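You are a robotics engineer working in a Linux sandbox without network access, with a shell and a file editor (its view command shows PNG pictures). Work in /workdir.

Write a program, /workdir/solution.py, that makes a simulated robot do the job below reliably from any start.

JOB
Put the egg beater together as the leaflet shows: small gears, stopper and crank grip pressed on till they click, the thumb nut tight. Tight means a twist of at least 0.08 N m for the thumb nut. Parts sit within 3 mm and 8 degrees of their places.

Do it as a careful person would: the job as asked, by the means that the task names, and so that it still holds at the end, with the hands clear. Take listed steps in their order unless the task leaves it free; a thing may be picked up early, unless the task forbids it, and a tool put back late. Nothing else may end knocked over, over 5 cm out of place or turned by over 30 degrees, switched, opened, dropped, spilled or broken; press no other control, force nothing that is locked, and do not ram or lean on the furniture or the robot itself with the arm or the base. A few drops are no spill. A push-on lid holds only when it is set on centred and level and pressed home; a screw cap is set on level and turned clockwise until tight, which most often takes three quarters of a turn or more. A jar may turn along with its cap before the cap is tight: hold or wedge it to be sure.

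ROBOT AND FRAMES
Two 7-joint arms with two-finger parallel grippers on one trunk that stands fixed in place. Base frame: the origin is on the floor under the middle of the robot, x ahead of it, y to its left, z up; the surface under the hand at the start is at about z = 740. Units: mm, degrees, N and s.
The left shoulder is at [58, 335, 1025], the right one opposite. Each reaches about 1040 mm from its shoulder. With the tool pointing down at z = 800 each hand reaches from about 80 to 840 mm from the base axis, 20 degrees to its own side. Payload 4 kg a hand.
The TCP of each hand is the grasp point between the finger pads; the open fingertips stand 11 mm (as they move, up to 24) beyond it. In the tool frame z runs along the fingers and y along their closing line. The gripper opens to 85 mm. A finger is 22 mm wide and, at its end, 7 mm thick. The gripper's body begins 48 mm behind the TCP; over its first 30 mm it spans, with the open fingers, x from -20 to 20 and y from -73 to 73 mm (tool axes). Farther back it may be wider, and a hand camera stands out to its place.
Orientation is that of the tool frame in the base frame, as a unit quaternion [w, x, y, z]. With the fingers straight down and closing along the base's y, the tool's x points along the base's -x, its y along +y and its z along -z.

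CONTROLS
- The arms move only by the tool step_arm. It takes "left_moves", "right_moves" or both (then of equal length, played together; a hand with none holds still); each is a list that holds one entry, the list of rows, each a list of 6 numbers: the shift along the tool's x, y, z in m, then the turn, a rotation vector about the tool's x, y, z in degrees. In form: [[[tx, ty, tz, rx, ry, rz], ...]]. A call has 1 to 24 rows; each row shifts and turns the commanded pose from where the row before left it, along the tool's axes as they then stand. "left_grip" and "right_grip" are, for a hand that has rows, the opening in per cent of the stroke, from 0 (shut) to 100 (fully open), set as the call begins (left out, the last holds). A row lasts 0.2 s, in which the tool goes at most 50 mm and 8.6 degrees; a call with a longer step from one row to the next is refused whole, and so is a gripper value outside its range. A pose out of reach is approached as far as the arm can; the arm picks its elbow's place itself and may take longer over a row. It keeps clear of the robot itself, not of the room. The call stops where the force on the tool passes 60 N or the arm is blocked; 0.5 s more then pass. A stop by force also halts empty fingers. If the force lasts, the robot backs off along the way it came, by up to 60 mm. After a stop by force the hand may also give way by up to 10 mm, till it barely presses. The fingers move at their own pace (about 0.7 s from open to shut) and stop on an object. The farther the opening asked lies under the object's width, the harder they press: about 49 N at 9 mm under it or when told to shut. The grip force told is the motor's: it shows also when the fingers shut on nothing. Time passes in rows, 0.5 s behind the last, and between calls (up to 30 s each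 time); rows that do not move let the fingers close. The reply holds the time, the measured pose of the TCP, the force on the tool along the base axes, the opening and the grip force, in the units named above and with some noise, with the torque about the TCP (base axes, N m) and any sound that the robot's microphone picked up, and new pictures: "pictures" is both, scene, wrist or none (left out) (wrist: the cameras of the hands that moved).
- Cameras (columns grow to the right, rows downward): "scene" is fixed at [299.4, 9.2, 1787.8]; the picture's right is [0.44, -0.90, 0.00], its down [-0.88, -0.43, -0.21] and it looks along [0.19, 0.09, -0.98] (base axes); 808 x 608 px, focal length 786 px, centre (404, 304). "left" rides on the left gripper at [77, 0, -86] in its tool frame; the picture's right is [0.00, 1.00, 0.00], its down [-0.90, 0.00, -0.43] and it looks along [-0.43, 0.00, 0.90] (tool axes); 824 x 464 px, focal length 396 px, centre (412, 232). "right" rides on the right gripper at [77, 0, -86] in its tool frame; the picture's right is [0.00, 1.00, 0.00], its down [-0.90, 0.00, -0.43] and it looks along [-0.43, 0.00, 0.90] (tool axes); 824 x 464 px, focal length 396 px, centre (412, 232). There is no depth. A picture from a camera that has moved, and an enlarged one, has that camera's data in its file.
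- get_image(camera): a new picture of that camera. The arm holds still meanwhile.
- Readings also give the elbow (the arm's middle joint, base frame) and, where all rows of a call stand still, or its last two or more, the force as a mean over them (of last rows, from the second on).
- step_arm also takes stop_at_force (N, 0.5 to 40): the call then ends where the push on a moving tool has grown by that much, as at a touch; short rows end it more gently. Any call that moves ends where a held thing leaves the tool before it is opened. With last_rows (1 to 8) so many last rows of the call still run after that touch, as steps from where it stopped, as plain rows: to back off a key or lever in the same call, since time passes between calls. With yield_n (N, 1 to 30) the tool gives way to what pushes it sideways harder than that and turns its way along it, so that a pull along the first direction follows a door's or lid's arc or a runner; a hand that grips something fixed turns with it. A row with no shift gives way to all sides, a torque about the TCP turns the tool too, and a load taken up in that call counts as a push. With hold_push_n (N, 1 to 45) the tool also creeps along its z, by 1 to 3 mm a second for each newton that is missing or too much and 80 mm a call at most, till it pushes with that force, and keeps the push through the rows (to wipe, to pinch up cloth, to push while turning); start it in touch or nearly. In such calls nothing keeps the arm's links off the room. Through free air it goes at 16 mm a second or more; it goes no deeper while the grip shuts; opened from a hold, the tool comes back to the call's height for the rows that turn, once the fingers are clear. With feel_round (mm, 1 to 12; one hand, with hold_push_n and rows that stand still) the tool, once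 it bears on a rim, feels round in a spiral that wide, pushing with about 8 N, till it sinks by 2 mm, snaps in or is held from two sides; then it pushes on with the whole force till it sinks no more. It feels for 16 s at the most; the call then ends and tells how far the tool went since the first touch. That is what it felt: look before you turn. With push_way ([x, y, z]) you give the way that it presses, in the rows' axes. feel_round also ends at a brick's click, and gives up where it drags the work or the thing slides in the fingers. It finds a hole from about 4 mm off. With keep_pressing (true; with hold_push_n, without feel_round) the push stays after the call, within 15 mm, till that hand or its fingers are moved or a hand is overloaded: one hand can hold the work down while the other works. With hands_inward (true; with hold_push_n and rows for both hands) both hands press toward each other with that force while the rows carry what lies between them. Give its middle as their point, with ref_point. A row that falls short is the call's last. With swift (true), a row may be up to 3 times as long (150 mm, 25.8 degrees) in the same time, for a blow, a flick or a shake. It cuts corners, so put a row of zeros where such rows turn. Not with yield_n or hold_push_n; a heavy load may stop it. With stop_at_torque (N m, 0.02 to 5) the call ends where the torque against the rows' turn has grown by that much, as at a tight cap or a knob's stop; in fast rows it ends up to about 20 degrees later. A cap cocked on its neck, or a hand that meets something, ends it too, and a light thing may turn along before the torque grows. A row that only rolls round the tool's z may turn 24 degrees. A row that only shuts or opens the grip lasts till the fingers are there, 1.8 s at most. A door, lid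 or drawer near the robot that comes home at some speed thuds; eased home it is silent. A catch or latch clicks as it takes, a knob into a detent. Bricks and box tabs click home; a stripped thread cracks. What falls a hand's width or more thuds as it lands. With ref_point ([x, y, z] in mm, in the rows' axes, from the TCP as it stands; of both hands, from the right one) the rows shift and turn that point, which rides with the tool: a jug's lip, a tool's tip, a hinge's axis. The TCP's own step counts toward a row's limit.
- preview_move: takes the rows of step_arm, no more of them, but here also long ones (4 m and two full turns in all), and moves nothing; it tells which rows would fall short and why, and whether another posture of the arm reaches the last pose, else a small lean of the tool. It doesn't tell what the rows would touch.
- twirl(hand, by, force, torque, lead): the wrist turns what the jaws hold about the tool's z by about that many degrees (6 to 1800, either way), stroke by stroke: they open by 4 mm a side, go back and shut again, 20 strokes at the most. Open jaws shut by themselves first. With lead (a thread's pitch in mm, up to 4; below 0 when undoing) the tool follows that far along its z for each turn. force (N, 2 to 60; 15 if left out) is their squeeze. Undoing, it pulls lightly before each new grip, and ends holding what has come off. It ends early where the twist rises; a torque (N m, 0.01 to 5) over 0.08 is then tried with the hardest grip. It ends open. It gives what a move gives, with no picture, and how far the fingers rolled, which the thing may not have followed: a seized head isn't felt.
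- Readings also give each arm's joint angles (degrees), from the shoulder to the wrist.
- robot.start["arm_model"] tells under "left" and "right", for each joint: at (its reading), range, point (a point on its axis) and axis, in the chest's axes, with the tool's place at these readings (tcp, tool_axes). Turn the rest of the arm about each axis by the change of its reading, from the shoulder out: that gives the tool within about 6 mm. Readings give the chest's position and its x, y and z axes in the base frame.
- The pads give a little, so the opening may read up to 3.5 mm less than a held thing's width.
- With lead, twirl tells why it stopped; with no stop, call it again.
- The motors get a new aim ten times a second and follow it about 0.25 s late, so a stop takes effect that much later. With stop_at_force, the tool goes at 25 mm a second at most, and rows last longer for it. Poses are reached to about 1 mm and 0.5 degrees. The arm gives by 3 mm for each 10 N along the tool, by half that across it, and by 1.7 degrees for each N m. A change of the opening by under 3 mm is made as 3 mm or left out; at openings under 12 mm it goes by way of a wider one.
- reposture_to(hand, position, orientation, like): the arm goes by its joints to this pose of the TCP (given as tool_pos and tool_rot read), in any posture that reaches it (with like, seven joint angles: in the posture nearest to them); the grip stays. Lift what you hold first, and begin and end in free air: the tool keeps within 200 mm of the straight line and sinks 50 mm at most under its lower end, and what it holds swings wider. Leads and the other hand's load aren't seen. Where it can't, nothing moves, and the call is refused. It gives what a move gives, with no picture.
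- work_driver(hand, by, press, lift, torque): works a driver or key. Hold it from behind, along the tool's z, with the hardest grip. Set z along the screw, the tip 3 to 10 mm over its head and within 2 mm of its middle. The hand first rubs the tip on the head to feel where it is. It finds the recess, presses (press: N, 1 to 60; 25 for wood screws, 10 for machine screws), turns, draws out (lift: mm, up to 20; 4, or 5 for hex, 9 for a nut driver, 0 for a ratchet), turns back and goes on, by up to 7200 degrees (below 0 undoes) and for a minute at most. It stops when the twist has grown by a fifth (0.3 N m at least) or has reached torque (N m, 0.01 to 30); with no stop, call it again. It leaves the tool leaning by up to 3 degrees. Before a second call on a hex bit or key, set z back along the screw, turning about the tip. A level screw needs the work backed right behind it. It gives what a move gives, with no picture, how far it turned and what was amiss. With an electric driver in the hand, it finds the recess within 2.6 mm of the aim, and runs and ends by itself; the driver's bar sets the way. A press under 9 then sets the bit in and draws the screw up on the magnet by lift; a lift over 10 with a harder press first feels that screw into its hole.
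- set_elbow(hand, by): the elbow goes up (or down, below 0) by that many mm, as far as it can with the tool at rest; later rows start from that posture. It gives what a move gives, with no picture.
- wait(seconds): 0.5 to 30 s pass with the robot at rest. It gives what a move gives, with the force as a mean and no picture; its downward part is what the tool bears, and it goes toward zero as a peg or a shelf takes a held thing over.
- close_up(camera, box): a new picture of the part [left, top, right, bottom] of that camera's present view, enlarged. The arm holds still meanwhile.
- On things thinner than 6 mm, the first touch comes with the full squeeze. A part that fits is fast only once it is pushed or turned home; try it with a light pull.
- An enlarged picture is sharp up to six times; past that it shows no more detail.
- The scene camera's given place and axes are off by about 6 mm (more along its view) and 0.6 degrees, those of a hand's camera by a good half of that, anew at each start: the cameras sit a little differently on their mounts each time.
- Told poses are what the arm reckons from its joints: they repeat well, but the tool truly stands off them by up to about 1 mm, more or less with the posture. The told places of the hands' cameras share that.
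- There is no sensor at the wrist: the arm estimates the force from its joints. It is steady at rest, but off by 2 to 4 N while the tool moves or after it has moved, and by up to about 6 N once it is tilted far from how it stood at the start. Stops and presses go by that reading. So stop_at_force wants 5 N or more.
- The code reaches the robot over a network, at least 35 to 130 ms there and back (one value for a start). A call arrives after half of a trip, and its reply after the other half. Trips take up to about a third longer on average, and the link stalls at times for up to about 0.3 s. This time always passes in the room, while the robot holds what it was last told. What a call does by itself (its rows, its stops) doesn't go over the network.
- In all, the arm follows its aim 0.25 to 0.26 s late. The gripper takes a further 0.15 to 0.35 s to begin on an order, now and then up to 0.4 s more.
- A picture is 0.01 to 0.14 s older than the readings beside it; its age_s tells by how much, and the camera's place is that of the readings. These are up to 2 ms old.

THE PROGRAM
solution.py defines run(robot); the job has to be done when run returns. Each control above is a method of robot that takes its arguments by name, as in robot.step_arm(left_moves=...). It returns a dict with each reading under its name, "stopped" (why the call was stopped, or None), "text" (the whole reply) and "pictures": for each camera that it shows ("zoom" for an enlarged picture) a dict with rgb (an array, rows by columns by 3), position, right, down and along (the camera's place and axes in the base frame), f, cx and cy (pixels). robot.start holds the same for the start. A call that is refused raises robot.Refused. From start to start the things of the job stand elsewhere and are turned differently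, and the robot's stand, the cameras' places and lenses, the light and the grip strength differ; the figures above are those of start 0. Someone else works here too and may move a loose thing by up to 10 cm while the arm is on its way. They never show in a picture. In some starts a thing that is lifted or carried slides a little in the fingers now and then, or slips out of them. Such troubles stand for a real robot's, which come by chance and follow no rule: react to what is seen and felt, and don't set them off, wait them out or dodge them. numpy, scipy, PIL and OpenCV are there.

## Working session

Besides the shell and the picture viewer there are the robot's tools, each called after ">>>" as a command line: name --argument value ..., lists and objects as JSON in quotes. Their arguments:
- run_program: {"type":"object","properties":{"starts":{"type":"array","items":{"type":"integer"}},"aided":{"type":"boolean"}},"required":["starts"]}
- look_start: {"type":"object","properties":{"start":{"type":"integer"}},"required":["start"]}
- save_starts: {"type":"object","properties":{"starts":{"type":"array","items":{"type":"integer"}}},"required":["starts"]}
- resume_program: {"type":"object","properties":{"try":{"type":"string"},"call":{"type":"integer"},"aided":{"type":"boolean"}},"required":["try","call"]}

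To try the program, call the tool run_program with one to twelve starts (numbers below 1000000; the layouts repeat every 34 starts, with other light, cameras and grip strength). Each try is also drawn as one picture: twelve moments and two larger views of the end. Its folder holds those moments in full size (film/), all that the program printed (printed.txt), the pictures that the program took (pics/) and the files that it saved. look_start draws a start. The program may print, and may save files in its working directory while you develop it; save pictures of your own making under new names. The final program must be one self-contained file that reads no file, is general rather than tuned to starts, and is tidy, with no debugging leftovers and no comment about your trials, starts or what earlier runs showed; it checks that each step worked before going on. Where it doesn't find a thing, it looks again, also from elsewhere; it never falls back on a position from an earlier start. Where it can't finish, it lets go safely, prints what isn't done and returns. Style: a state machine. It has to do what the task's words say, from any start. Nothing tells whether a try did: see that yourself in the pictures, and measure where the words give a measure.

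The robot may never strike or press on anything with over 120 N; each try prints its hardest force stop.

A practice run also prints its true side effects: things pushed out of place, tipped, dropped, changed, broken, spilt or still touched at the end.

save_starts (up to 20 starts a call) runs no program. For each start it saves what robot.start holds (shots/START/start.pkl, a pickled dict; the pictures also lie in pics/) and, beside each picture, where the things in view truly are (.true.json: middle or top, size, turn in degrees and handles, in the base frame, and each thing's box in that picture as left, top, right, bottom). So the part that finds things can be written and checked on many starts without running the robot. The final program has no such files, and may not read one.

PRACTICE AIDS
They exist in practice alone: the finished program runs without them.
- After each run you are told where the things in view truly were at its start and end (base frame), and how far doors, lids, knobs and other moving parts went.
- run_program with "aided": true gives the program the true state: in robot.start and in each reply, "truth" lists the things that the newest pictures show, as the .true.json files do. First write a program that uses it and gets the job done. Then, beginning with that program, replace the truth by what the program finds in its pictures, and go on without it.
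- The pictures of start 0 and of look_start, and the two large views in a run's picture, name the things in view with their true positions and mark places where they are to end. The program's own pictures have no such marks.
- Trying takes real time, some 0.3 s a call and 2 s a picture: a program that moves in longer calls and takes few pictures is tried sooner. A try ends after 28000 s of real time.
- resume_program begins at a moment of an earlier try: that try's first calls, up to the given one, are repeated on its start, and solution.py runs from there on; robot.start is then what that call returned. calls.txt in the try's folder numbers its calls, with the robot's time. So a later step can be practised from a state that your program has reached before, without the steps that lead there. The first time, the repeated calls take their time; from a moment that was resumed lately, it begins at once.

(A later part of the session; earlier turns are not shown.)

```bash
cd /workdir && cat src/90_assembly.py
```

```text
# ---------------------------------------------------------------------------
# The state machine
# ---------------------------------------------------------------------------

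class Assembly:
    """Each state is a method that returns the next one; trouble in any of them leads to recover."""

    HOVER = 9.0
    WIRE_ROOM = 6.0
    MOST_SETBACKS = 8
    MOST_CLEARINGS = 4
    PROBE_ROUNDS = np.split(np.vstack([np.zeros((2, 3)), ring(1.0, 0.0, 6), np.zeros(3), ring(2.0, 0.0, 12)]),
                            (1, 8, 15))
    TURN = 120
    STEADYING_FORCE = 10.0

    def __init__(self, robot):
        self.robot = robot
        self.world = World()
        self.arms = [Arm(robot, side, self.world) for side in ("left", "right")]
        self.arms[0].partner, self.arms[1].partner = self.arms[::-1]
        self.lookout = Lookout(self.world, self.arms)
        self.work = Work(self.world, self.lookout)
        self.step = self.work.steps[1]
        self.calibrated = self.relaying = self.clearing = False
        self.on_the_work = self.deck_just_found = self.looked_over = False
        self.plan = self.goal = self.trouble = None
        self.twins, self.probes, self.views, self.doubts = [], [], [], []
        self.crank_settings = self.clearings = 0

    def run(self):
        self.go_on(self.survey)

    def go_on(self, state):
        while state is not None:
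            try:
                state = state()
            except (Trouble, self.robot.Refused) as trouble:
                self.trouble = trouble
                state = self.recover

    @property
    def part(self):
        return self.step.part

    @property
    def arm(self):
        return self.plan.arm

    # Getting to know the table

    def survey(self):
        self.lookout.survey()
        self.work.step_for(TUB).part = self.world.the(TUB)
        return self.calibrate

    def calibrate(self):
        for arm in self.arms[::-1]:
            self.lookout.calibrate(arm)
        self.calibrated = True
        return self.take_stock

    def look_afresh(self):
        self.work.find()
        return self.search_table if self.part in self.world.things else self.search_seat

    def search_seat(self):
        """A part that has been lost may have come to lie in its place."""
        step = self.step
        step.part, self.twins = Thing(step.kind, self.work.seat(step).raised(step.rest)), []
        if not self.lookout.inspect(step.part, 20.0):
            return self.search_table
        self.world.things.append(step.part)
        return self.judge

    def search_table(self):
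        self.lookout.look_afresh(self.part)
        return self.take_stock

    def take_stock(self):
        self.lookout.take_stock([step.kind for step in self.work.steps if not step.done])
        if not self.clearing and self.clearings < self.MOST_CLEARINGS and self.work.has_swallowed_whisk():
            self.clearing, self.clearings = True, self.clearings + 1
        return self.next_step

    # Getting a whisk out of the tub

    def clear_tub(self):
        """Lay aside what is on the tub and in it, from the top down."""
        world = self.world
        parts = [thing for thing in world.things if thing.kind.holds and world.shelf(thing.middle)]
        if not parts:
            return self.look_into_tub
        self.step = self.work.take_back(min(parts, key=lambda part: (world.in_tub(part), part.kind is DECK)))
        return self.locate

    def choose_spot(self):
        self.plan, self.relaying = Planner(self.part, self.arms, self.step.grasps_tried).onto_mat(), True
        if self.plan is None:
            raise Trouble(f"the {self.part.kind.name} cannot be laid aside")
        return self.pick

    def look_into_tub(self):
        self.clearing = False
        self.lookout.look_afresh()
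        self.lookout.views += self.lookout.views_round(self.work.base)
        return self.take_stock

    # Fetching a part

    def next_step(self):
        self.step, self.on_the_work = next((step for step in self.work.steps if not step.done), None), False
        if self.step is None:
            return self.look_it_over
        if self.clearing:
            return self.clear_tub
        seat = self.work.seat(self.step)
        loose = self.world.loose(self.step.kind)
        if not loose:
            raise Trouble(f"no loose {self.step.kind.name} is to be seen")
        self.step.part, *self.twins = sorted(loose, key=lambda thing: thing.pose.distance(seat))
        return self.locate

    def locate(self):
        if not (self.lookout.inspect(self.part, 8.0) or self.lookout.inspect(self.part, 35.0)):
            raise Trouble(f"the {self.part.kind.name} is not where it was")
        if self.clearing:
            return self.choose_spot if self.world.shelf(self.part.middle) else self.clear_tub
        return self.judge if self.work.has_caught(self.step) else self.choose_grasp

    def target(self):
        step, work, rise = self.step, self.work, self.step.entry + self.HOVER
        if step.kind is DECK:
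            work.face_tub()
            return Target(work.seat(step), step.period, rise)
        marks = work.base.pose.apply(DECK.shape.points)
        if work.hangs_in_hole(step):
            return Target(work.seat(step, self.part.pose), 360, rise, marks)
        return Target(work.seat(step), step.period, rise, marks)

    def choose_grasp(self):
        step, planner = self.step, Planner(self.part, self.arms, self.step.grasps_tried)
        self.part.pose, self.on_the_work = planner.pose, False
        target = self.target()
        direct, relay = planner.to(target), None
        if direct is None or (direct.cost > 7.0 and not self.relaying):
            relay = planner.by_way_of_mat(target, np.inf if direct is None else direct.cost - 1.0)
        if direct is None and relay is None:
            if not self.twins:
                raise Trouble(f"the {step.kind.name} cannot be taken as it lies")
            step.part = self.twins.pop(0)
            return self.locate
        self.plan, self.relaying = relay or direct, relay is not None
        return self.sight_tub if step.kind is DECK and not self.relaying else self.pick

    def sight_tub(self):
        """Measure the tub with the arm that will bring the deck, which then hides it."""
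        arm, tub = self.arm, self.work.base
        arm.travel((self.plan.goal @ self.plan.holding).raised(50.0), opening=STROKE)
        pose, merit = fit_closely(tub.shape, tub.pose, [arm.look()], 5.0, LEVEL, self.world.screens(tub.middle))
        if merit > PLAIN:
            tub.pose = pose
        elif self.world.shelf(self.part.pose.p) is None:
            raise Trouble("the tub is not where it was")
        return self.pick

    def pick(self):
        arm, plan, part = self.arm, self.plan, self.part
        tool = part.pose @ plan.taking
        self.step.grasps_tried.append((arm, tool))
        arm.travel(backed(tool, STAND_OFF), [tool, tool.shifted(plan.way_out * STAND_OFF)], plan.grasp.opening)
        view, screens = arm.look(part.middle, part.shape.radius + 6.0), self.world.screens(part.middle, (part,))
        pose, merit = fit_closely(part.shape, part.pose, [view], 3.0, across(view, part.pose), screens, 4)
        if merit > 0.4:
            part.pose, tool = pose, pose @ plan.taking
        elif self.world.shows(part, view.camera.p) > 0.6:
            raise Trouble(f"the {part.kind.name} is not where it was")

        arm.go([backed(tool, 22.0)], 12.0)
        for _ in range(2):
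            if arm.tool.distance(tool) > 1.2:
                arm.touch(tool, 3.0, 9.0)
        if arm.tool.distance(tool) > 2.5:
            raise Trouble(f"the fingers met something on their way to the {part.kind.name}")
        arm.set_gap(0.0)
        if not plan.grasp.hold.fills(arm.gap):
            raise Trouble(f"the fingers missed the {part.kind.name}")

        error = arm.tool.inverse() @ tool
        arm.load = Thing(part.kind, plan.holding.inverse().shifted(error.p * (1.0, 0.0, 1.0)))
        self.world.things.remove(part)
        if self.step.fastening and self.work.offset(self.step)[0] < 6.0 and self.world.shelf(part.pose.p):
            if self.is_engaged():
                return self.leave_in_place
        if self.work.hangs_in_hole(self.step):
            upright = self.work.seat(self.step, part.pose) @ arm.load.pose.inverse()
            arm.go([upright.raised(10.0), upright.raised(STAND_OFF)], 4.0)
        else:
            arm.go([arm.tool.shifted(plan.way_out * STAND_OFF)], 10.0)
        self.probes = self.PROBE_ROUNDS[:2 if part.kind is DECK else None]
        return self.lay_down if self.relaying else self.carry

    # Handling the held part

    def require_hold(self):
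        if not self.plan.grasp.hold.fills(self.arm.gap):
            raise Trouble(f"the {self.part.kind.name} has slipped out of the fingers")

    def measure_load(self):
        """See how the part sits in the fingers; the picture, if it shows there."""
        arm, part = self.arm, self.part
        self.require_hold()
        part.pose = arm.tool @ arm.load.pose
        view = arm.look(part.middle - UP * 8.0, part.shape.radius + 14.0)
        pose, merit = fit_held(part.shape, part.pose, view)
        if merit < 0.4:
            return None
        part.pose, arm.load.pose = pose, arm.tool.inverse() @ pose
        return view

    def height(self):
        """How far the held part is above its goal."""
        return float((self.arm.tool @ self.arm.load.pose).p[2] - self.goal.p[2])

    def lower(self, tool, height, stride):
        """Lower the held part, pushing on past light touches, till it is nearly down at a height."""
        for force in (8.0, 8.0, 12.0):
            touched = self.arm.touch(tool, stride, force)
            self.require_hold()
            if not touched or self.height() < height + 1.3:
                return

    def is_engaged(self):
        """Lift the held part a little. If the deck comes along, the part has taken hold, and is set back."""
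        arm, low = self.arm, self.arm.tool
        arm.go([low.raised(4.0)], 4.0)
        self.part.pose = arm.tool @ arm.load.pose
        self.step.engaged = self.work.has_risen(arm.look(), self.part)
        if self.step.engaged:
            arm.touch(low, 1.2, 8.0)
        return self.step.engaged

    def let_go(self):
        arm = self.arm
        self.part.pose, arm.load = arm.tool @ arm.load.pose, None
        self.world.things.append(self.part)
        arm.set_gap(max(self.plan.grasp.hold.width, arm.gap) + PLAY)
        arm.withdraw()

    def lay_down(self):
        """Lay the part on the mat, to take it anew."""
        arm, self.goal = self.arm, self.plan.goal
        tool = self.goal @ arm.load.pose.inverse()
        arm.travel(tool.raised(25.0), [tool])
        self.measure_load()
        tool = self.goal @ arm.load.pose.inverse()
        if self.plan.grasp.hold is CAGE_HOLD:
            self.let_go_of_cage(tool)
        else:
            self.lower(tool.raised(-15.0), 0.0, 2.0)
            self.let_go()
        return self.locate

    def let_go_of_cage(self, tool):
        """Open just short of the mat, as a push would turn the cage and wedge one of its loops on a finger."""
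        self.lower(tool.raised(self.WIRE_ROOM), self.WIRE_ROOM, 2.0)
        self.let_go()
        self.arm.set_gap(0.0)
        if self.arm.gap > 2.0:
            self.step.setbacks = self.MOST_SETBACKS + 1
            raise Trouble("a loop of the whisk is caught on a finger")

    # Putting the part in its place

    def carry(self):
        arm = self.arm
        tool = self.work.seat(self.step, self.plan.goal) @ arm.load.pose.inverse()
        arm.travel(tool.raised(self.step.entry + self.HOVER), [tool])
        return self.align

    def align(self):
        """Measure the part and its seat with one camera from one place, so that the arm's errors drop out."""
        arm, step, work = self.arm, self.step, self.work
        near = self.measure_load()
        if near is None:
            raise Trouble(f"the {step.kind.name} does not show in the fingers")
        wide = near if step.kind is DECK else arm.look()
        if not (work.track([wide], held=self.part) or self.deck_just_found):
            self.count_setback()
            work.find()
            self.deck_just_found = True
            return self.carry
        self.deck_just_found = False
        work.track_host(step, [near if step.host.kind is WHISK else wide])
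        self.goal = work.seat(step, self.part.pose)
        tool = self.goal @ arm.load.pose.inverse()
        if self.world.clearance([tool.raised(step.catch / 2)], self.plan.grasp.skin)[0] < 0.0:
            raise Trouble(f"the {step.kind.name} has slid too far in the fingers")
        arm.settle(tool.raised(step.entry + 3.0))
        return self.set_down

    def set_down(self):
        """Lower the part; where it bears on the rim, lift it, and align it anew or try a little to the side."""
        arm, step = self.arm, self.step
        arm.heard_click, over = False, step.mouth + 2.5
        probes, *self.probes = self.probes
        for probe in probes:
            tool = self.goal.shifted(probe * (1.3 + step.play)) @ arm.load.pose.inverse()
            if self.height() > over + 2.0:
                self.lower(tool.raised(over), over, 3.0)
            if self.height() > over + 2.0:
                break
            arm.settle(tool.raised(over))
            self.lower(tool.raised(step.rest - 4.5), step.rest, 1.2)
            if step.rest - 3.8 < self.height() < step.catch or (step.fastening == "screw" and self.is_engaged()):
                return self.leave_in_place
            arm.go([tool.raised(over)], 4.0)
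        if not self.probes:
            raise Trouble(f"the {step.kind.name} does not go into its place")
        return self.sight_crank if step.host.kind is WHEEL and len(probes) > 1 else self.carry

    def sight_crank(self):
        """The crank may have been pushed aside, and the held part hides it from above."""
        views = self.lookout.views_round(self.step.host.part)
        self.work.track(views)
        self.work.track_crank(views)
        return self.carry

    def leave_in_place(self):
        self.let_go()
        self.step.engaged |= self.arm.heard_click and self.step.fastening == "press"
        self.on_the_work = True
        return self.check

    def check(self):
        """See where the part has come to lie; look closely if it doesn't seem right."""
        step, part, work = self.step, self.part, self.work
        self.views = views = self.lookout.views_round(part)
        if not work.track(views, part):
            work.find(part)
            self.views = views = self.lookout.views_round(part)
        if work.rides_on_rim(views, part):
            return self.reseat_deck
        pose, merit = fit_closely(part.shape, part.pose, views, 3.0, FREE, work.screens(part))
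        if merit > PLAIN:
            part.pose = pose
        if step.kind is DECK:
            work.track_tub()
        elif work.has_left_tub():
            return self.reseat_deck
        work.track_crank(views, part)
        work.track_host(step, views)
        if merit > PLAIN and (work.has_caught(step) if step.fastening else work.is_home(step)):
            return self.judge
        if step.engaged:
            part.pose = work.seat(step, part.pose).raised(float(np.clip(work.offset(step)[1], 0.0, step.rest)))
        elif not (self.lookout.inspect(part, 20.0) or self.lookout.inspect(part, 55.0)):
            self.on_the_work = False
            raise Trouble(f"the {part.kind.name} is not to be seen in its place")
        return self.judge

    def judge(self):
        """Decide from where the part lies what it needs next."""
        step, work = self.step, self.work
        if step.clicked or (work.is_home(step) and (step.tight or not step.fastening)):
            work.build_in(step)
            return self.review
        if not (step.fastening and work.has_caught(step)):
            self.count_setback()
            return self.choose_grasp
        self.on_the_work = True
        step.fastenings_tried += 1
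        if step.fastenings_tried <= 3:
            return self.press if step.fastening == "press" else self.tighten
        self.doubts.append(step.name)
        work.build_in(step)
        return self.review

    def review(self):
        """A whisk that has been knocked out of its hole has to be put in again."""
        work, self.on_the_work = self.work, False
        for step in work.free_whisks():
            part = step.part
            if fit(part.shape, part.pose, self.views, 2.0, LEVEL, work.screens(part))[1] > PLAIN:
                continue
            found = self.lookout.inspect(part, 25.0)
            if found and work.is_home(step):
                work.build_in(step)
                continue
            step.done = part.built_in = False
            step.setbacks += 1
            if not found:
                self.world.things.remove(part)
        return self.next_step

    @staticmethod
    def reach_first(options, way):
        """Bring the first arm that can to the start of its way; way gives the poses and the opening for an option."""
        for arm, tool in options[:40:5]:
            with contextlib.suppress(OutOfReach):
                (start, *onward), opening = way(tool)
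                arm.travel(start, onward, opening)
                return arm, tool
        raise OutOfReach("no arm reaches the part on the work")

    def press(self):
        """Press the part home with shut fingertips, harder and harder, till it clicks."""
        arm, tool = self.reach_first(plan_presses(self.arms, self.part, self.step.host.part),
                                     lambda pose: ([pose.raised(25.0), pose], 0.0))
        before, arm.heard_click = self.part.pose, False
        self.work.track([arm.look()], self.part)
        tool = tool.shifted((self.part.pose.p - before.p) * (1.0, 1.0, 0.0))
        arm.go([tool.raised(25.0), tool.raised(6.0)], 6.0)
        arm.touch(tool.raised(-2.0), 1.5, 6.0)
        arm.press(further=3.0 * (self.step.fastenings_tried > 1))
        self.step.engaged = arm.heard_click
        arm.set_gap(2 * PLAY)
        arm.go([arm.tool.raised(35.0)], 7.0)
        return self.check

    def tighten(self):
        """Turn the nut down in strokes, bearing on it so that the tub doesn't turn along, till it takes a twist."""
        nut, step, hold = self.part, self.step, NUT.holds[0]
        opening = hold.width + PLAY

        def tool_at(grip, turned):
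            return Pose((*self.work.seat(step).p[:2], nut.pose.p[2])).spun(-turned) @ grip

        arm, grip = self.reach_first(plan_strokes(self.arms, nut, hold, self.TURN), lambda grip: (
            [tool_at(grip, 0).raised(30.0)] + [tool_at(grip, self.TURN * k / 2) for k in range(3)], opening))

        def stroke(start, by, pace, **options):
            """Take the nut, turn it, and tell how far that went and what twist it then bore."""
            poses = [tool_at(grip, start + by * share) for share in np.linspace(0, 1, 1 + math.ceil(by / pace))]
            arm.settle(poses[0])
            arm.set_gap(0.0)
            if not hold.fills(arm.gap):
                raise Trouble("the fingers missed the thumb nut")
            arm.bear_down([row_between(a, b) for a, b in zip(poses, poses[1:])] + [STILL] * 3,
                          self.STEADYING_FORCE, **options)
            went, twist = poses[0].angle(arm.tool), arm.twist
            nut.pose = nut.pose.raised(-min(THREAD_PITCH * went / 360, max(self.work.offset(step)[1], 0.0)))
            arm.set_gap(opening)
            arm.go([tool_at(grip, start + went * share) for share in np.linspace(1, 0, 2 + int(went / 8))])
            return went, twist

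        idle_twists = []
        for count in range(round((max(self.work.offset(step)[1], 0.0) / THREAD_PITCH + 2.5) * 360 / self.TURN)):
            if count % 4 == 0:
                self.work.track([arm.look()], nut)
            went, twist = stroke(0, self.TURN, 8.0, stop_at_torque=0.3)
            if went > self.TURN - 4.0:
                idle_twists.append(twist)
            elif self.work.offset(step)[1] < 2.0:
                least = 0.22 + float(np.median(idle_twists[:8] or [0.0]))
                step.tight = all(stroke(0, 12, 1.0)[1] > least for _ in range(2))
                if step.tight:
                    break
        arm.withdraw()
        return self.check

    def reseat_deck(self):
        """Take the deck by its post, or by the nut on that, and let it down into the tub."""
        work, deck, nut = self.work, self.work.base, self.work.step_for(NUT)
        self.count_setback()
        work.track_tub()
        work.seated_at = None
        handle, hold = (nut.part, NUT.holds[0]) if nut.done or nut is self.step else (deck, THREAD_HOLD)
        post, back = Pose(handle.pose.p), work.deck_seat() @ deck.pose.inverse()
        arm, grip = self.reach_first(plan_strokes(self.arms, handle, hold), lambda grip: (
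            [post.raised(35.0) @ grip, post @ grip, back @ post @ grip], hold.width + PLAY))
        if not arm.touch(post @ grip, 3.0, 9.0):
            arm.set_gap(0.0)
            if hold.fills(arm.gap):
                seated = back @ arm.tool
                arm.go([arm.tool.raised(7.0), seated.raised(12.0)], 4.0)
                arm.touch(seated.raised(-2.0), 1.2, 8.0)
                work.move(work.deck_seat(), self.step and self.part)
            arm.set_gap(hold.width + PLAY)
        arm.withdraw()
        return self.check if self.step else self.look_it_over

    def set_crank(self):
        """Take the crank by its grip, loosely, and bring it round to where the leaflet shows it."""
        work, step, hold = self.work, self.work.step_for(GRIP), GRIP.holds[0]
        self.crank_settings += 1
        turned, spin = work.crank_turn(), Pose(R=work.step_for(WHEEL).part.pose.R)

        def tool_at(grip, share):
            return work.seat(step.host).spun(share * turned) @ Pose(step.seat) @ grip

        options = [(arm, spin.inverse() @ grip) for arm, grip in plan_strokes(self.arms, step.part, hold)]
        arm, grip = self.reach_first(
            [(arm, grip) for arm, grip in options if abs(grip.R[1, 1]) > 0.85],
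            lambda grip: ([tool_at(grip, 1).raised(35.0), tool_at(grip, 1), tool_at(grip, 0)], hold.width + PLAY))
        work.track([arm.look()])
        if not arm.touch(tool_at(grip, 1), 3.0, 9.0):
            arm.set_gap(hold.width + 1.0)
            arm.go([tool_at(grip, share) for share in np.linspace(1, 0, 5)], 1.0)
            arm.settle(tool_at(grip, 0))
            arm.set_gap(hold.width + PLAY)
        arm.withdraw()
        return self.look_it_over

    # Ending, well or badly

    def count_setback(self):
        step = self.step or self.work.steps[-1]
        step.setbacks += 1
        if step.setbacks > self.MOST_SETBACKS:
            raise Trouble("too many tries have failed")

    def free_hands(self):
        """Lay down what is still held, and take open fingers away from everything."""
        for arm in self.arms:
            if arm.load is not None and self.plan.grasp.hold.fills(arm.gap):
                with contextlib.suppress(Trouble, self.robot.Refused):
                    self.plan.goal = plan_laying_down(arm, self.plan.grasp)
                    self.lay_down()
            if arm.load is not None and self.plan.grasp.hold.fills(arm.gap):
                arm.touch(arm.tool.raised(TABLE - arm.tool.p[2]), 4.0, 8.0)
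            arm.load = None
            if arm.tool.p[2] < MAT + 200.0:
                arm.set_gap(min(arm.gap + PLAY, STROKE))
                arm.withdraw()

    def recover(self):
        step = self.step or self.work.steps[-1]
        print(f"Setback at '{step.name}': {self.trouble}.")
        step.setbacks += 1
        if step.setbacks > self.MOST_SETBACKS + 2:
            return self.finish
        self.free_hands()
        self.relaying = False
        if step.setbacks > self.MOST_SETBACKS:
            return self.finish
        if self.step is None:
            return self.look_it_over
        if not self.calibrated:
            return self.survey
        if self.on_the_work:
            return self.check
        return self.next_step if isinstance(self.trouble, OutOfReach) and step.setbacks < 3 else self.look_afresh

    def look_it_over(self):
        """Make sure that later steps have left the earlier ones as they were."""
        work = self.work
        views = self.lookout.views_round(work.base, distance=110.0)
        if not work.track(views):
            work.find()
            views = self.lookout.views_round(work.base, distance=110.0)
        if work.rides_on_rim(views):
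            return self.reseat_deck
        work.track_tub()
        if not work.covers_tub():
            return self.reseat_deck
        work.track_crank(views)
        if abs(work.crank_turn()) > 1.2 and self.crank_settings < 3:
            return self.set_crank
        if abs(work.crank_turn()) > 7.0:
            self.doubts.append("crank as the leaflet shows it")
        for step in work.steps[2:]:
            part = step.part
            part.pose, _ = fit(part.shape, part.pose, views, 2.0, LEVEL, work.screens(part))
            hits = np.concatenate([Matches(view, part.shape, part.pose, 2.4, work.screens(part)).hits(0.8)
                                   for view in views])
            if not work.is_home(step) or (len(hits) > 40 and hits.mean() < LIKELY):
                self.doubts.append(step.name)
        self.looked_over = True
        return self.finish

    def finish(self):
        for arm in self.arms:
            with contextlib.suppress(Trouble, self.robot.Refused):
                arm.go_home()
        left = [step.name for step in self.work.steps if not step.done]
        if left:
            print(f"Not done: {'; '.join(left)}. The last trouble: {self.trouble}.")
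        elif not self.looked_over:
            print(f"All steps are done, but the work could not be looked over: {self.trouble}.")
        elif not self.doubts:
            print("The egg beater is put together.")
        if self.doubts:
            print(f"Could not make sure of: {'; '.join(dict.fromkeys(self.doubts))}.")


def run(robot):
    Assembly(robot).run()
```

```bash
cd /workdir && cp solution.py v/final_4.py && cat src/80_steps.py
```

```text
# ---------------------------------------------------------------------------
# The leaflet's steps
# ---------------------------------------------------------------------------

@dataclass(eq=False)
class Step:
    """A part and its seat, which is a point of the part that an earlier step has put on.

    Heights count from the seat: the part first passes its host at entry, must find its way in at mouth, and comes
    to rest at rest. It is spun against the deck by spin and any multiple of period, and is loose sideways by play.
    """
    name: str
    kind: Kind
    host: "Step" = None
    seat: tuple = (0, 0, 0)
    entry: float = 0.0
    mouth: float = 0.0
    rest: float = 0.0
    play: float = 0.0
    spin: float = 0.0
    period: int = 15
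    fastening: str = ""

    part: Thing = None
    done: bool = False
    engaged: bool = False
    tight: bool = False
    fastenings_tried: int = 0
    setbacks: int = 0
    grasps_tried: list = field(default_factory=list)

    @property
    def catch(self):
        """Below this height the part has found its way in."""
        return max(self.rest + 1.3, self.mouth - 2.5)

    @property
    def clicked(self):
        return self.engaged and self.fastening == "press"


def leaflet_steps():
    tub = Step("tub", TUB, done=True)
    deck = Step("deck on the tub", DECK, tub, (0, 0, DECK_OVER_TUB), 7.0, 6.0, play=2.0, period=360)
    whisks = [Step(f"{which} whisk in its hole", WHISK, deck, (x, 0, 0), 62.0, 5.0)
              for which, x in (("first", WHISK_X), ("second", -WHISK_X))]
    gears = [Step(f"{which} small gear pressed on", GEAR, whisk, (0, 0, 4), 12.0, 12.0,
                  spin=15.0, period=30, fastening="press") for which, whisk in zip(("first", "second"), whisks)]
    stopper = Step("stopper pressed in", STOPPER, deck, (*FILLER, -5), 5.0, 5.0, fastening="press")
    wheel = Step("crank wheel on the post", WHEEL, deck, (0, 0, 4), 37.7, 27.7, period=360)
    collar = Step("collar on the post", COLLAR, deck, (0, 0, 23.4), 18.3, 8.3)
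    nut = Step("thumb nut tight", NUT, deck, (0, 0, 32), 9.7, 9.7, rest=7.1, fastening="screw")
    grip = Step("crank grip pressed on", GRIP, wheel, (CRANK_LENGTH, 0, 20), 12.9, 12.9, fastening="press")
    return [tub, deck, *whisks, *gears, stopper, wheel, collar, nut, grip]


class Work:
    """The steps, and where what they have built stands."""

    def __init__(self, world, lookout):
        self.world, self.lookout = world, lookout
        self.steps = leaflet_steps()
        self.seated_at = None

    @property
    def base(self):
        """The top of the work: the deck once it is on, and the tub before."""
        tub, deck = self.steps[:2]
        return deck.part if deck.done else tub.part

    def step_for(self, kind):
        return next(step for step in self.steps if step.kind is kind)

    def face_tub(self):
        """The deck fits either way round: choose so that pressing the stopper can't tip the tub off the mat."""
        tub = self.step_for(TUB).part
        tub.pose = max(tub.pose, tub.pose.spun(180),
                       key=lambda pose: np.min(MAT_HALF - np.abs(self.world.on_mat(pose.apply((*FILLER, 0)))[:2])))

    def seat(self, step, like=None):
        """Where a step's part belongs; with like, spun as near to that pose as it may be."""
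        seat = Pose(step.host.part.pose.apply(step.seat), self.base.pose.spun(step.spin).R)
        if like is None:
            return seat
        turned = bearing((seat.R.T @ like.R)[:, 0])
        return seat.spun(turned - wrap(turned, step.period) * bool(step.kind.shape.spin_period))

    def offset(self, step):
        """How far a step's part is beside its seat, and how far above it."""
        x, y, z = step.part.pose.p - self.seat(step).p
        return math.hypot(x, y), z

    def has_caught(self, step):
        """Whether a step's part stands upright on the way down to its seat."""
        aside, height = self.offset(step)
        highest = max(step.catch + 0.7, step.rest + 3.2)
        return aside < 2.4 + 1.5 * step.play and -3.0 < height < highest and step.part.pose.tilt < 7.0

    def deck_seat(self):
        """Where the deck belongs on the tub, the way round that it lies."""
        tub, deck = (step.part.pose for step in self.steps[:2])
        return min((tub.raised(DECK_OVER_TUB).spun(a) for a in (0, 180)), key=deck.angle)

    def covers_tub(self):
        deck, seat = self.step_for(DECK).part.pose, self.deck_seat()
        return deck.distance(seat) < 6.0 and deck.angle(seat) < 6.0

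    def is_home(self, step):
        if step.kind is DECK and not self.covers_tub():
            return False
        steepest = min(5.0, math.degrees(2.5 / step.kind.shape.radius))
        return self.has_caught(step) and self.offset(step)[1] < 2.2 and step.part.pose.tilt < steepest

    def hangs_in_hole(self, step):
        """Whether a step's part is a whisk that reaches through the deck, however askew."""
        aside, height = self.offset(step)
        return step.kind in WHISKS and aside < 20.0 and height < 20.0 and step.part.pose.tilt < 55.0

    def build_in(self, step):
        pose = step.part.pose
        step.part.pose = Pose((*pose.p[:2], self.seat(step).p[2]), frame(UP, pose.R[:, 0]))
        step.done = step.part.built_in = step.host.part.built_in = True
        if step.kind is GEAR:
            self.join(step.host, step)

    def join(self, whisk, gear):
        """From now on a whisk and the gear that is pressed on it are one part."""
        whisk.kind, whisk.spin, whisk.period = GEARED_WHISK, gear.spin, gear.period
        whisk.part.kind, whisk.part.pose = GEARED_WHISK, gear.part.pose.raised(-gear.seat[2])
        self.world.things.remove(gear.part)
        self.steps.remove(gear)

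    def take_back(self, part):
        """The step of a part that is to be laid aside, which is then yet to be done."""
        step = next(step for step in self.steps if step.kind is part.kind and step.done == part.built_in
                    and (step.part is part or not step.done))
        step.part, step.done, part.built_in = part, False, False
        self.step_for(TUB).part.built_in = self.step_for(DECK).done
        return step

    def has_swallowed_whisk(self):
        """Whether a whisk may have fallen through its hole: it shows in the tub, or nowhere while the deck is on."""
        deck = self.step_for(DECK)
        if deck.part is None or self.step_for(STOPPER).done:
            return False
        wanted = sum(step.kind in WHISKS and not step.done for step in self.steps)
        sunk = [self.world.in_tub(thing) for kind in WHISKS for thing in self.world.loose(kind)]
        return any(sunk) or (deck.done and len(sunk) < wanted)

    def free_whisks(self):
        """The steps of the whisks that only lie in their holes, as the crank wheel is not yet over them."""
        covered = self.step_for(WHEEL).done
        return [step for step in self.steps if step.done and step.kind in WHISKS and not covered]

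    def screens(self, but, also=None):
        things = [step.part for step in self.steps[1:] if step.done] + [also]
        return [(thing.shape, thing.pose) for thing in things if thing not in (but, None)]

    def move(self, pose, rider=None):
        """Take it that the deck is at a pose, with the tub under it, all that is built and a part that sits on it."""
        tub, deck = (step.part for step in self.steps[:2])
        spin = turn(UP, pose.yaw - deck.pose.yaw)
        change = Pose(pose.p - spin @ deck.pose.p, spin)
        for thing in [step.part for step in self.steps[1:] if step.done] + [rider] * (rider is not None):
            thing.pose = change @ thing.pose
        tub.pose = deck.pose.raised(MAT - deck.pose.p[2])

    def track(self, views, rider=None, held=None):
        """Follow the deck as it is nudged about; tell whether the pictures show it."""
        deck = self.base
        if deck.kind is not DECK:
            return True
        start, screens = deck.pose.raised(MAT + DECK_OVER_TUB - deck.pose.p[2]), self.screens(deck, rider or held)
        pose, _ = fit_closely(deck.shape, start, views, 5.0, LEVEL, screens, 5)
        pose, merit = fit(deck.shape, pose, views, 1.5, UPRIGHT, screens)
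        if merit > PLAIN:
            self.move(pose, rider)
        return merit > PLAIN

    def track_host(self, step, views):
        """Follow the part that carries a step's seat, which has some play on the deck."""
        host = step.host.part
        if host is not self.base:
            pose, merit = fit_closely(host.shape, host.pose, views, 2.5, LEVEL, self.screens(host, step.part), 4)
            if merit > (0.7 if host.kind is WHEEL else LIKELY):
                if np.linalg.norm(pose.apply(step.seat) - host.pose.apply(step.seat)) < 4.0:
                    host.pose = pose

    def track_tub(self):
        """Look in under the deck for the tub, as the one may have been moved without the other."""
        tub, deck = (step.part for step in self.steps[:2])
        views, screens = self.lookout.views_round(tub, low=True), [(deck.shape, deck.pose)]
        pose, merit = fit_closely(tub.shape, tub.pose, views, 5.0, LEVEL, screens)
        if merit < 0.6:
            poses = [tub.pose.spun(a) for a in range(-90, 90, 5)]
            found, _ = find_large(TUB, poses, level_shifts(110, 110, 5), views, screens)
            pose, merit = fit_closely(tub.shape, found.pose, views, 3.0, LEVEL, screens)
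        if merit > 0.6:
            tub.pose = pose
        self.seated_at = deck.pose if self.covers_tub() else None

    def has_left_tub(self):
        """Whether the deck has come off the tub, which is looked into whenever the deck has moved."""
        deck = self.base.pose
        if self.seated_at is None or deck.distance(self.seated_at) > 4.0 or deck.angle(self.seated_at) > 4.0:
            self.track_tub()
        return self.seated_at is None

    def track_crank(self, views, rider=None):
        """Follow the crank wheel as it turns on its post; as one tooth looks like the next, try several."""
        step, grip = self.step_for(WHEEL), self.step_for(GRIP)
        if step.done:
            wheel, screens = step.part, self.screens(step.part, rider)
            found = [fit(wheel.shape, wheel.pose.spun(a), views, 1.5, LEVEL, screens) for a in range(-45, 46, 3)]
            pose, merit = max(found, key=lambda result: result[1] - 0.001 * result[0].angle(wheel.pose))
            if merit > PLAIN:
                wheel.pose = pose
            if grip.done:
                grip.part.pose = self.seat(grip)

    def crank_turn(self):
        """How far the crank points away from where the leaflet shows it."""
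        return wrap(self.step_for(WHEEL).part.pose.yaw - self.base.pose.yaw, 360)

    def has_risen(self, view, held):
        """Whether a picture shows the deck lifted along with a held part."""
        deck = self.base
        pose, merit = fit_closely(deck.shape, deck.pose, [view], 7.0, FREE, self.screens(deck, held))
        return merit > PLAIN and pose.apply(deck.pose.local(held.pose.p))[2] - held.pose.p[2] > 1.8

    def rides_on_rim(self, views, rider=None):
        """Whether pictures from two sides show the deck up on the tub's rim."""
        deck = self.base
        if deck.kind is not DECK:
            return False
        pose, merit = fit_closely(deck.shape, deck.pose, views, 7.0, FREE, self.screens(deck, rider), 4)
        if merit > 0.6 and pose.p[2] > MAT + DECK_OVER_TUB + 2.3:
            self.move(pose, rider)
            return True
        return False

    def find(self, rider=None):
        """Look for the deck from farther off, as it has been moved."""
        deck = self.base
        if deck.kind is DECK:
            views = self.lookout.views_round(deck, distance=230.0)
            poses = [deck.pose.spun(a) for a in range(-60, 61, 3)]
            plate, merit = find_large(PLATE, poses, level_shifts(130, 130, 6), views)
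            if merit > PLAIN:
                self.move(plate.pose, rider)
            if not (self.track(views, rider) or self.rides_on_rim(views, rider)):
                raise Trouble("the deck is not to be seen on the tub")
```

```bash
cd /workdir && for d in runs/043_* runs/045_* runs/059_*; do echo -n "$d: "; grep -m3 -i "judge" $d/log.txt 2>/dev/null | head -2 | cut -c1-160 | tr '\n' '|'; echo; done
```

```text
runs/043_start102: == judge @164 t656 deck on the tub offset [4.47 0.06] tilt 0.2 engaged False tight False|== judge @228 t790 first whisk in its hole offset [ 0.72 -0.75] tilt 0.2 engaged False tight False|
runs/043_start107: == judge @162 t631 deck on the tub offset [0.26 0.5 ] tilt 0.2 engaged False tight False|== judge @202 t693 first whisk in its hole offset [ 0.85 -0.6 ] tilt 1.3 engaged False tight False|
runs/043_start113: == judge @211 t683 deck on the tub offset [1.45 0.21] tilt 0.5 engaged False tight False|== judge @245 t742 first whisk in its hole offset [0.48 0.61] tilt 1.5 engaged False tight False|
runs/043_start118: == judge @146 t602 deck on the tub offset [1.46 0.46] tilt 0.3 engaged False tight False|== judge @207 t725 first whisk in its hole offset [ 0.7  -0.55] tilt 0.7 engaged False tight False|
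runs/043_start119: == judge @145 t552 deck on the tub offset [ 2.74 -1.43] tilt 0.3 engaged False tight False|== judge @182 t617 first whisk in its hole offset [ 0.62 -0.96] tilt 0.6 engaged False tight False|
runs/043_start127: == judge @152 t634 deck on the tub offset [2.55 0.32] tilt 0.3 engaged False tight False|== judge @204 t727 first whisk in its hole offset [1.09 0.12] tilt 1.1 engaged False tight False|
runs/043_start128: == judge @156 t637 deck on the tub offset [1.18 0.36] tilt 0.1 engaged False tight False|== judge @218 t753 first whisk in its hole offset [ 0.56 -0.62] tilt 0.9 engaged False tight False|
runs/043_start130: == judge @173 t656 deck on the tub offset [ 0.8  -0.25] tilt 0.0 engaged False tight False|== judge @208 t719 first whisk in its hole offset [ 0.92 -0.9 ] tilt 1.0 engaged False tight False|
runs/043_start132: == judge @253 t755 deck on the tub offset [ 1.94 -0.06] tilt 0.1 engaged False tight False|== judge @290 t817 first whisk in its hole offset [0.75 0.28] tilt 1.0 engaged False tight False|
runs/043_start133: == judge @188 t677 deck on the tub offset [1.07 0.25] tilt 0.1 engaged False tight False|== judge @228 t748 first whisk in its hole offset [1.69 0.54] tilt 1.6 engaged False tight False|
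runs/045_start239: == judge @169 t777 deck on the tub offset [ 1.57 -0.28] tilt 0.1 engaged False tight False|== judge @205 t844 first whisk in its hole offset [0.52 0.22] tilt 0.8 engaged False tight False|
runs/045_start252: == judge @133 t676 deck on the tub offset [0.9  0.55] tilt 0.3 engaged False tight False|== judge @166 t741 first whisk in its hole offset [ 1.35 -0.13] tilt 2.1 engaged False tight False|
runs/045_start253: == judge @142 t710 deck on the tub offset [1.11 0.52] tilt 0.2 engaged False tight False|== judge @202 t847 first whisk in its hole offset [ 0.65 -0.16] tilt 1.8 engaged False tight False|
runs/045_start256: == judge @166 t769 deck on the tub offset [1.19 0.38] tilt 0.2 engaged False tight False|== judge @201 t835 first whisk in its hole offset [0.81 0.08] tilt 1.4 engaged False tight False|
runs/045_start257: == judge @188 t765 deck on the tub offset [2.07 0.67] tilt 0.3 engaged False tight False|== judge @231 t851 first whisk in its hole offset [0.4  0.43] tilt 1.1 engaged False tight False|
runs/045_start258: == judge @155 t696 deck on the tub offset [1.47 0.21] tilt 0.1 engaged False tight False|== judge @192 t772 first whisk in its hole offset [ 1.22 -0.5 ] tilt 1.2 engaged False tight False|
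runs/045_start259: == judge @180 t819 deck on the tub offset [0.96 0.57] tilt 0.1 engaged False tight False|== judge @241 t936 first whisk in its hole offset [ 0.82 -0.12] tilt 1.0 engaged False tight False|
runs/045_start260: == judge @128 t656 deck on the tub offset [0.39 0.36] tilt 0.0 engaged False tight False|== judge @167 t733 first whisk in its hole offset [ 0.49 -0.27] tilt 2.2 engaged False tight False|
runs/045_start261: == judge @132 t595 deck on the tub offset [0.81 0.23] tilt 0.2 engaged False tight False|== judge @169 t674 first whisk in its hole offset [0.7  0.36] tilt 1.9 engaged False tight False|
runs/045_start262: == judge @172 t791 deck on the tub offset [ 2.39 -0.32] tilt 0.4 engaged False tight False|== judge @237 t933 first whisk in its hole offset [ 0.41 -0.08] tilt 1.3 engaged False tight False|
runs/059_start113: == judge @283 t604 deck on the tub offset [1.9  0.12] tilt 0.2 engaged False tight False|== judge @451 t869 deck on the tub offset [ 0.8  -0.34] tilt 0.1 engaged False tight False|
runs/059_start130: == judge @252 t527 deck on the tub offset [ 4.3  -0.19] tilt 0.2 engaged False tight False|== judge @287 t591 first whisk in its hole offset [ 0.92 -0.92] tilt 0.8 engaged False tight False|
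runs/059_start262: == judge @236 t456 deck on the tub offset [ 1.65 -0.36] tilt 0.3 engaged False tight False|== judge @297 t567 first whisk in its hole offset [0.79 0.21] tilt 1.5 engaged False tight False|
runs/059_start388: == judge @207 t417 deck on the tub offset [0.38 0.42] tilt 0.1 engaged False tight False|== judge @240 t469 first whisk in its hole offset [1.39 0.29] tilt 3.5 engaged False tight False|
runs/059_start400: == judge @215 t469 deck on the tub offset [1.32 0.03] tilt 0.2 engaged False tight False|== judge @251 t533 first whisk in its hole offset [ 0.95 -0.8 ] tilt 0.3 engaged False tight False|
```

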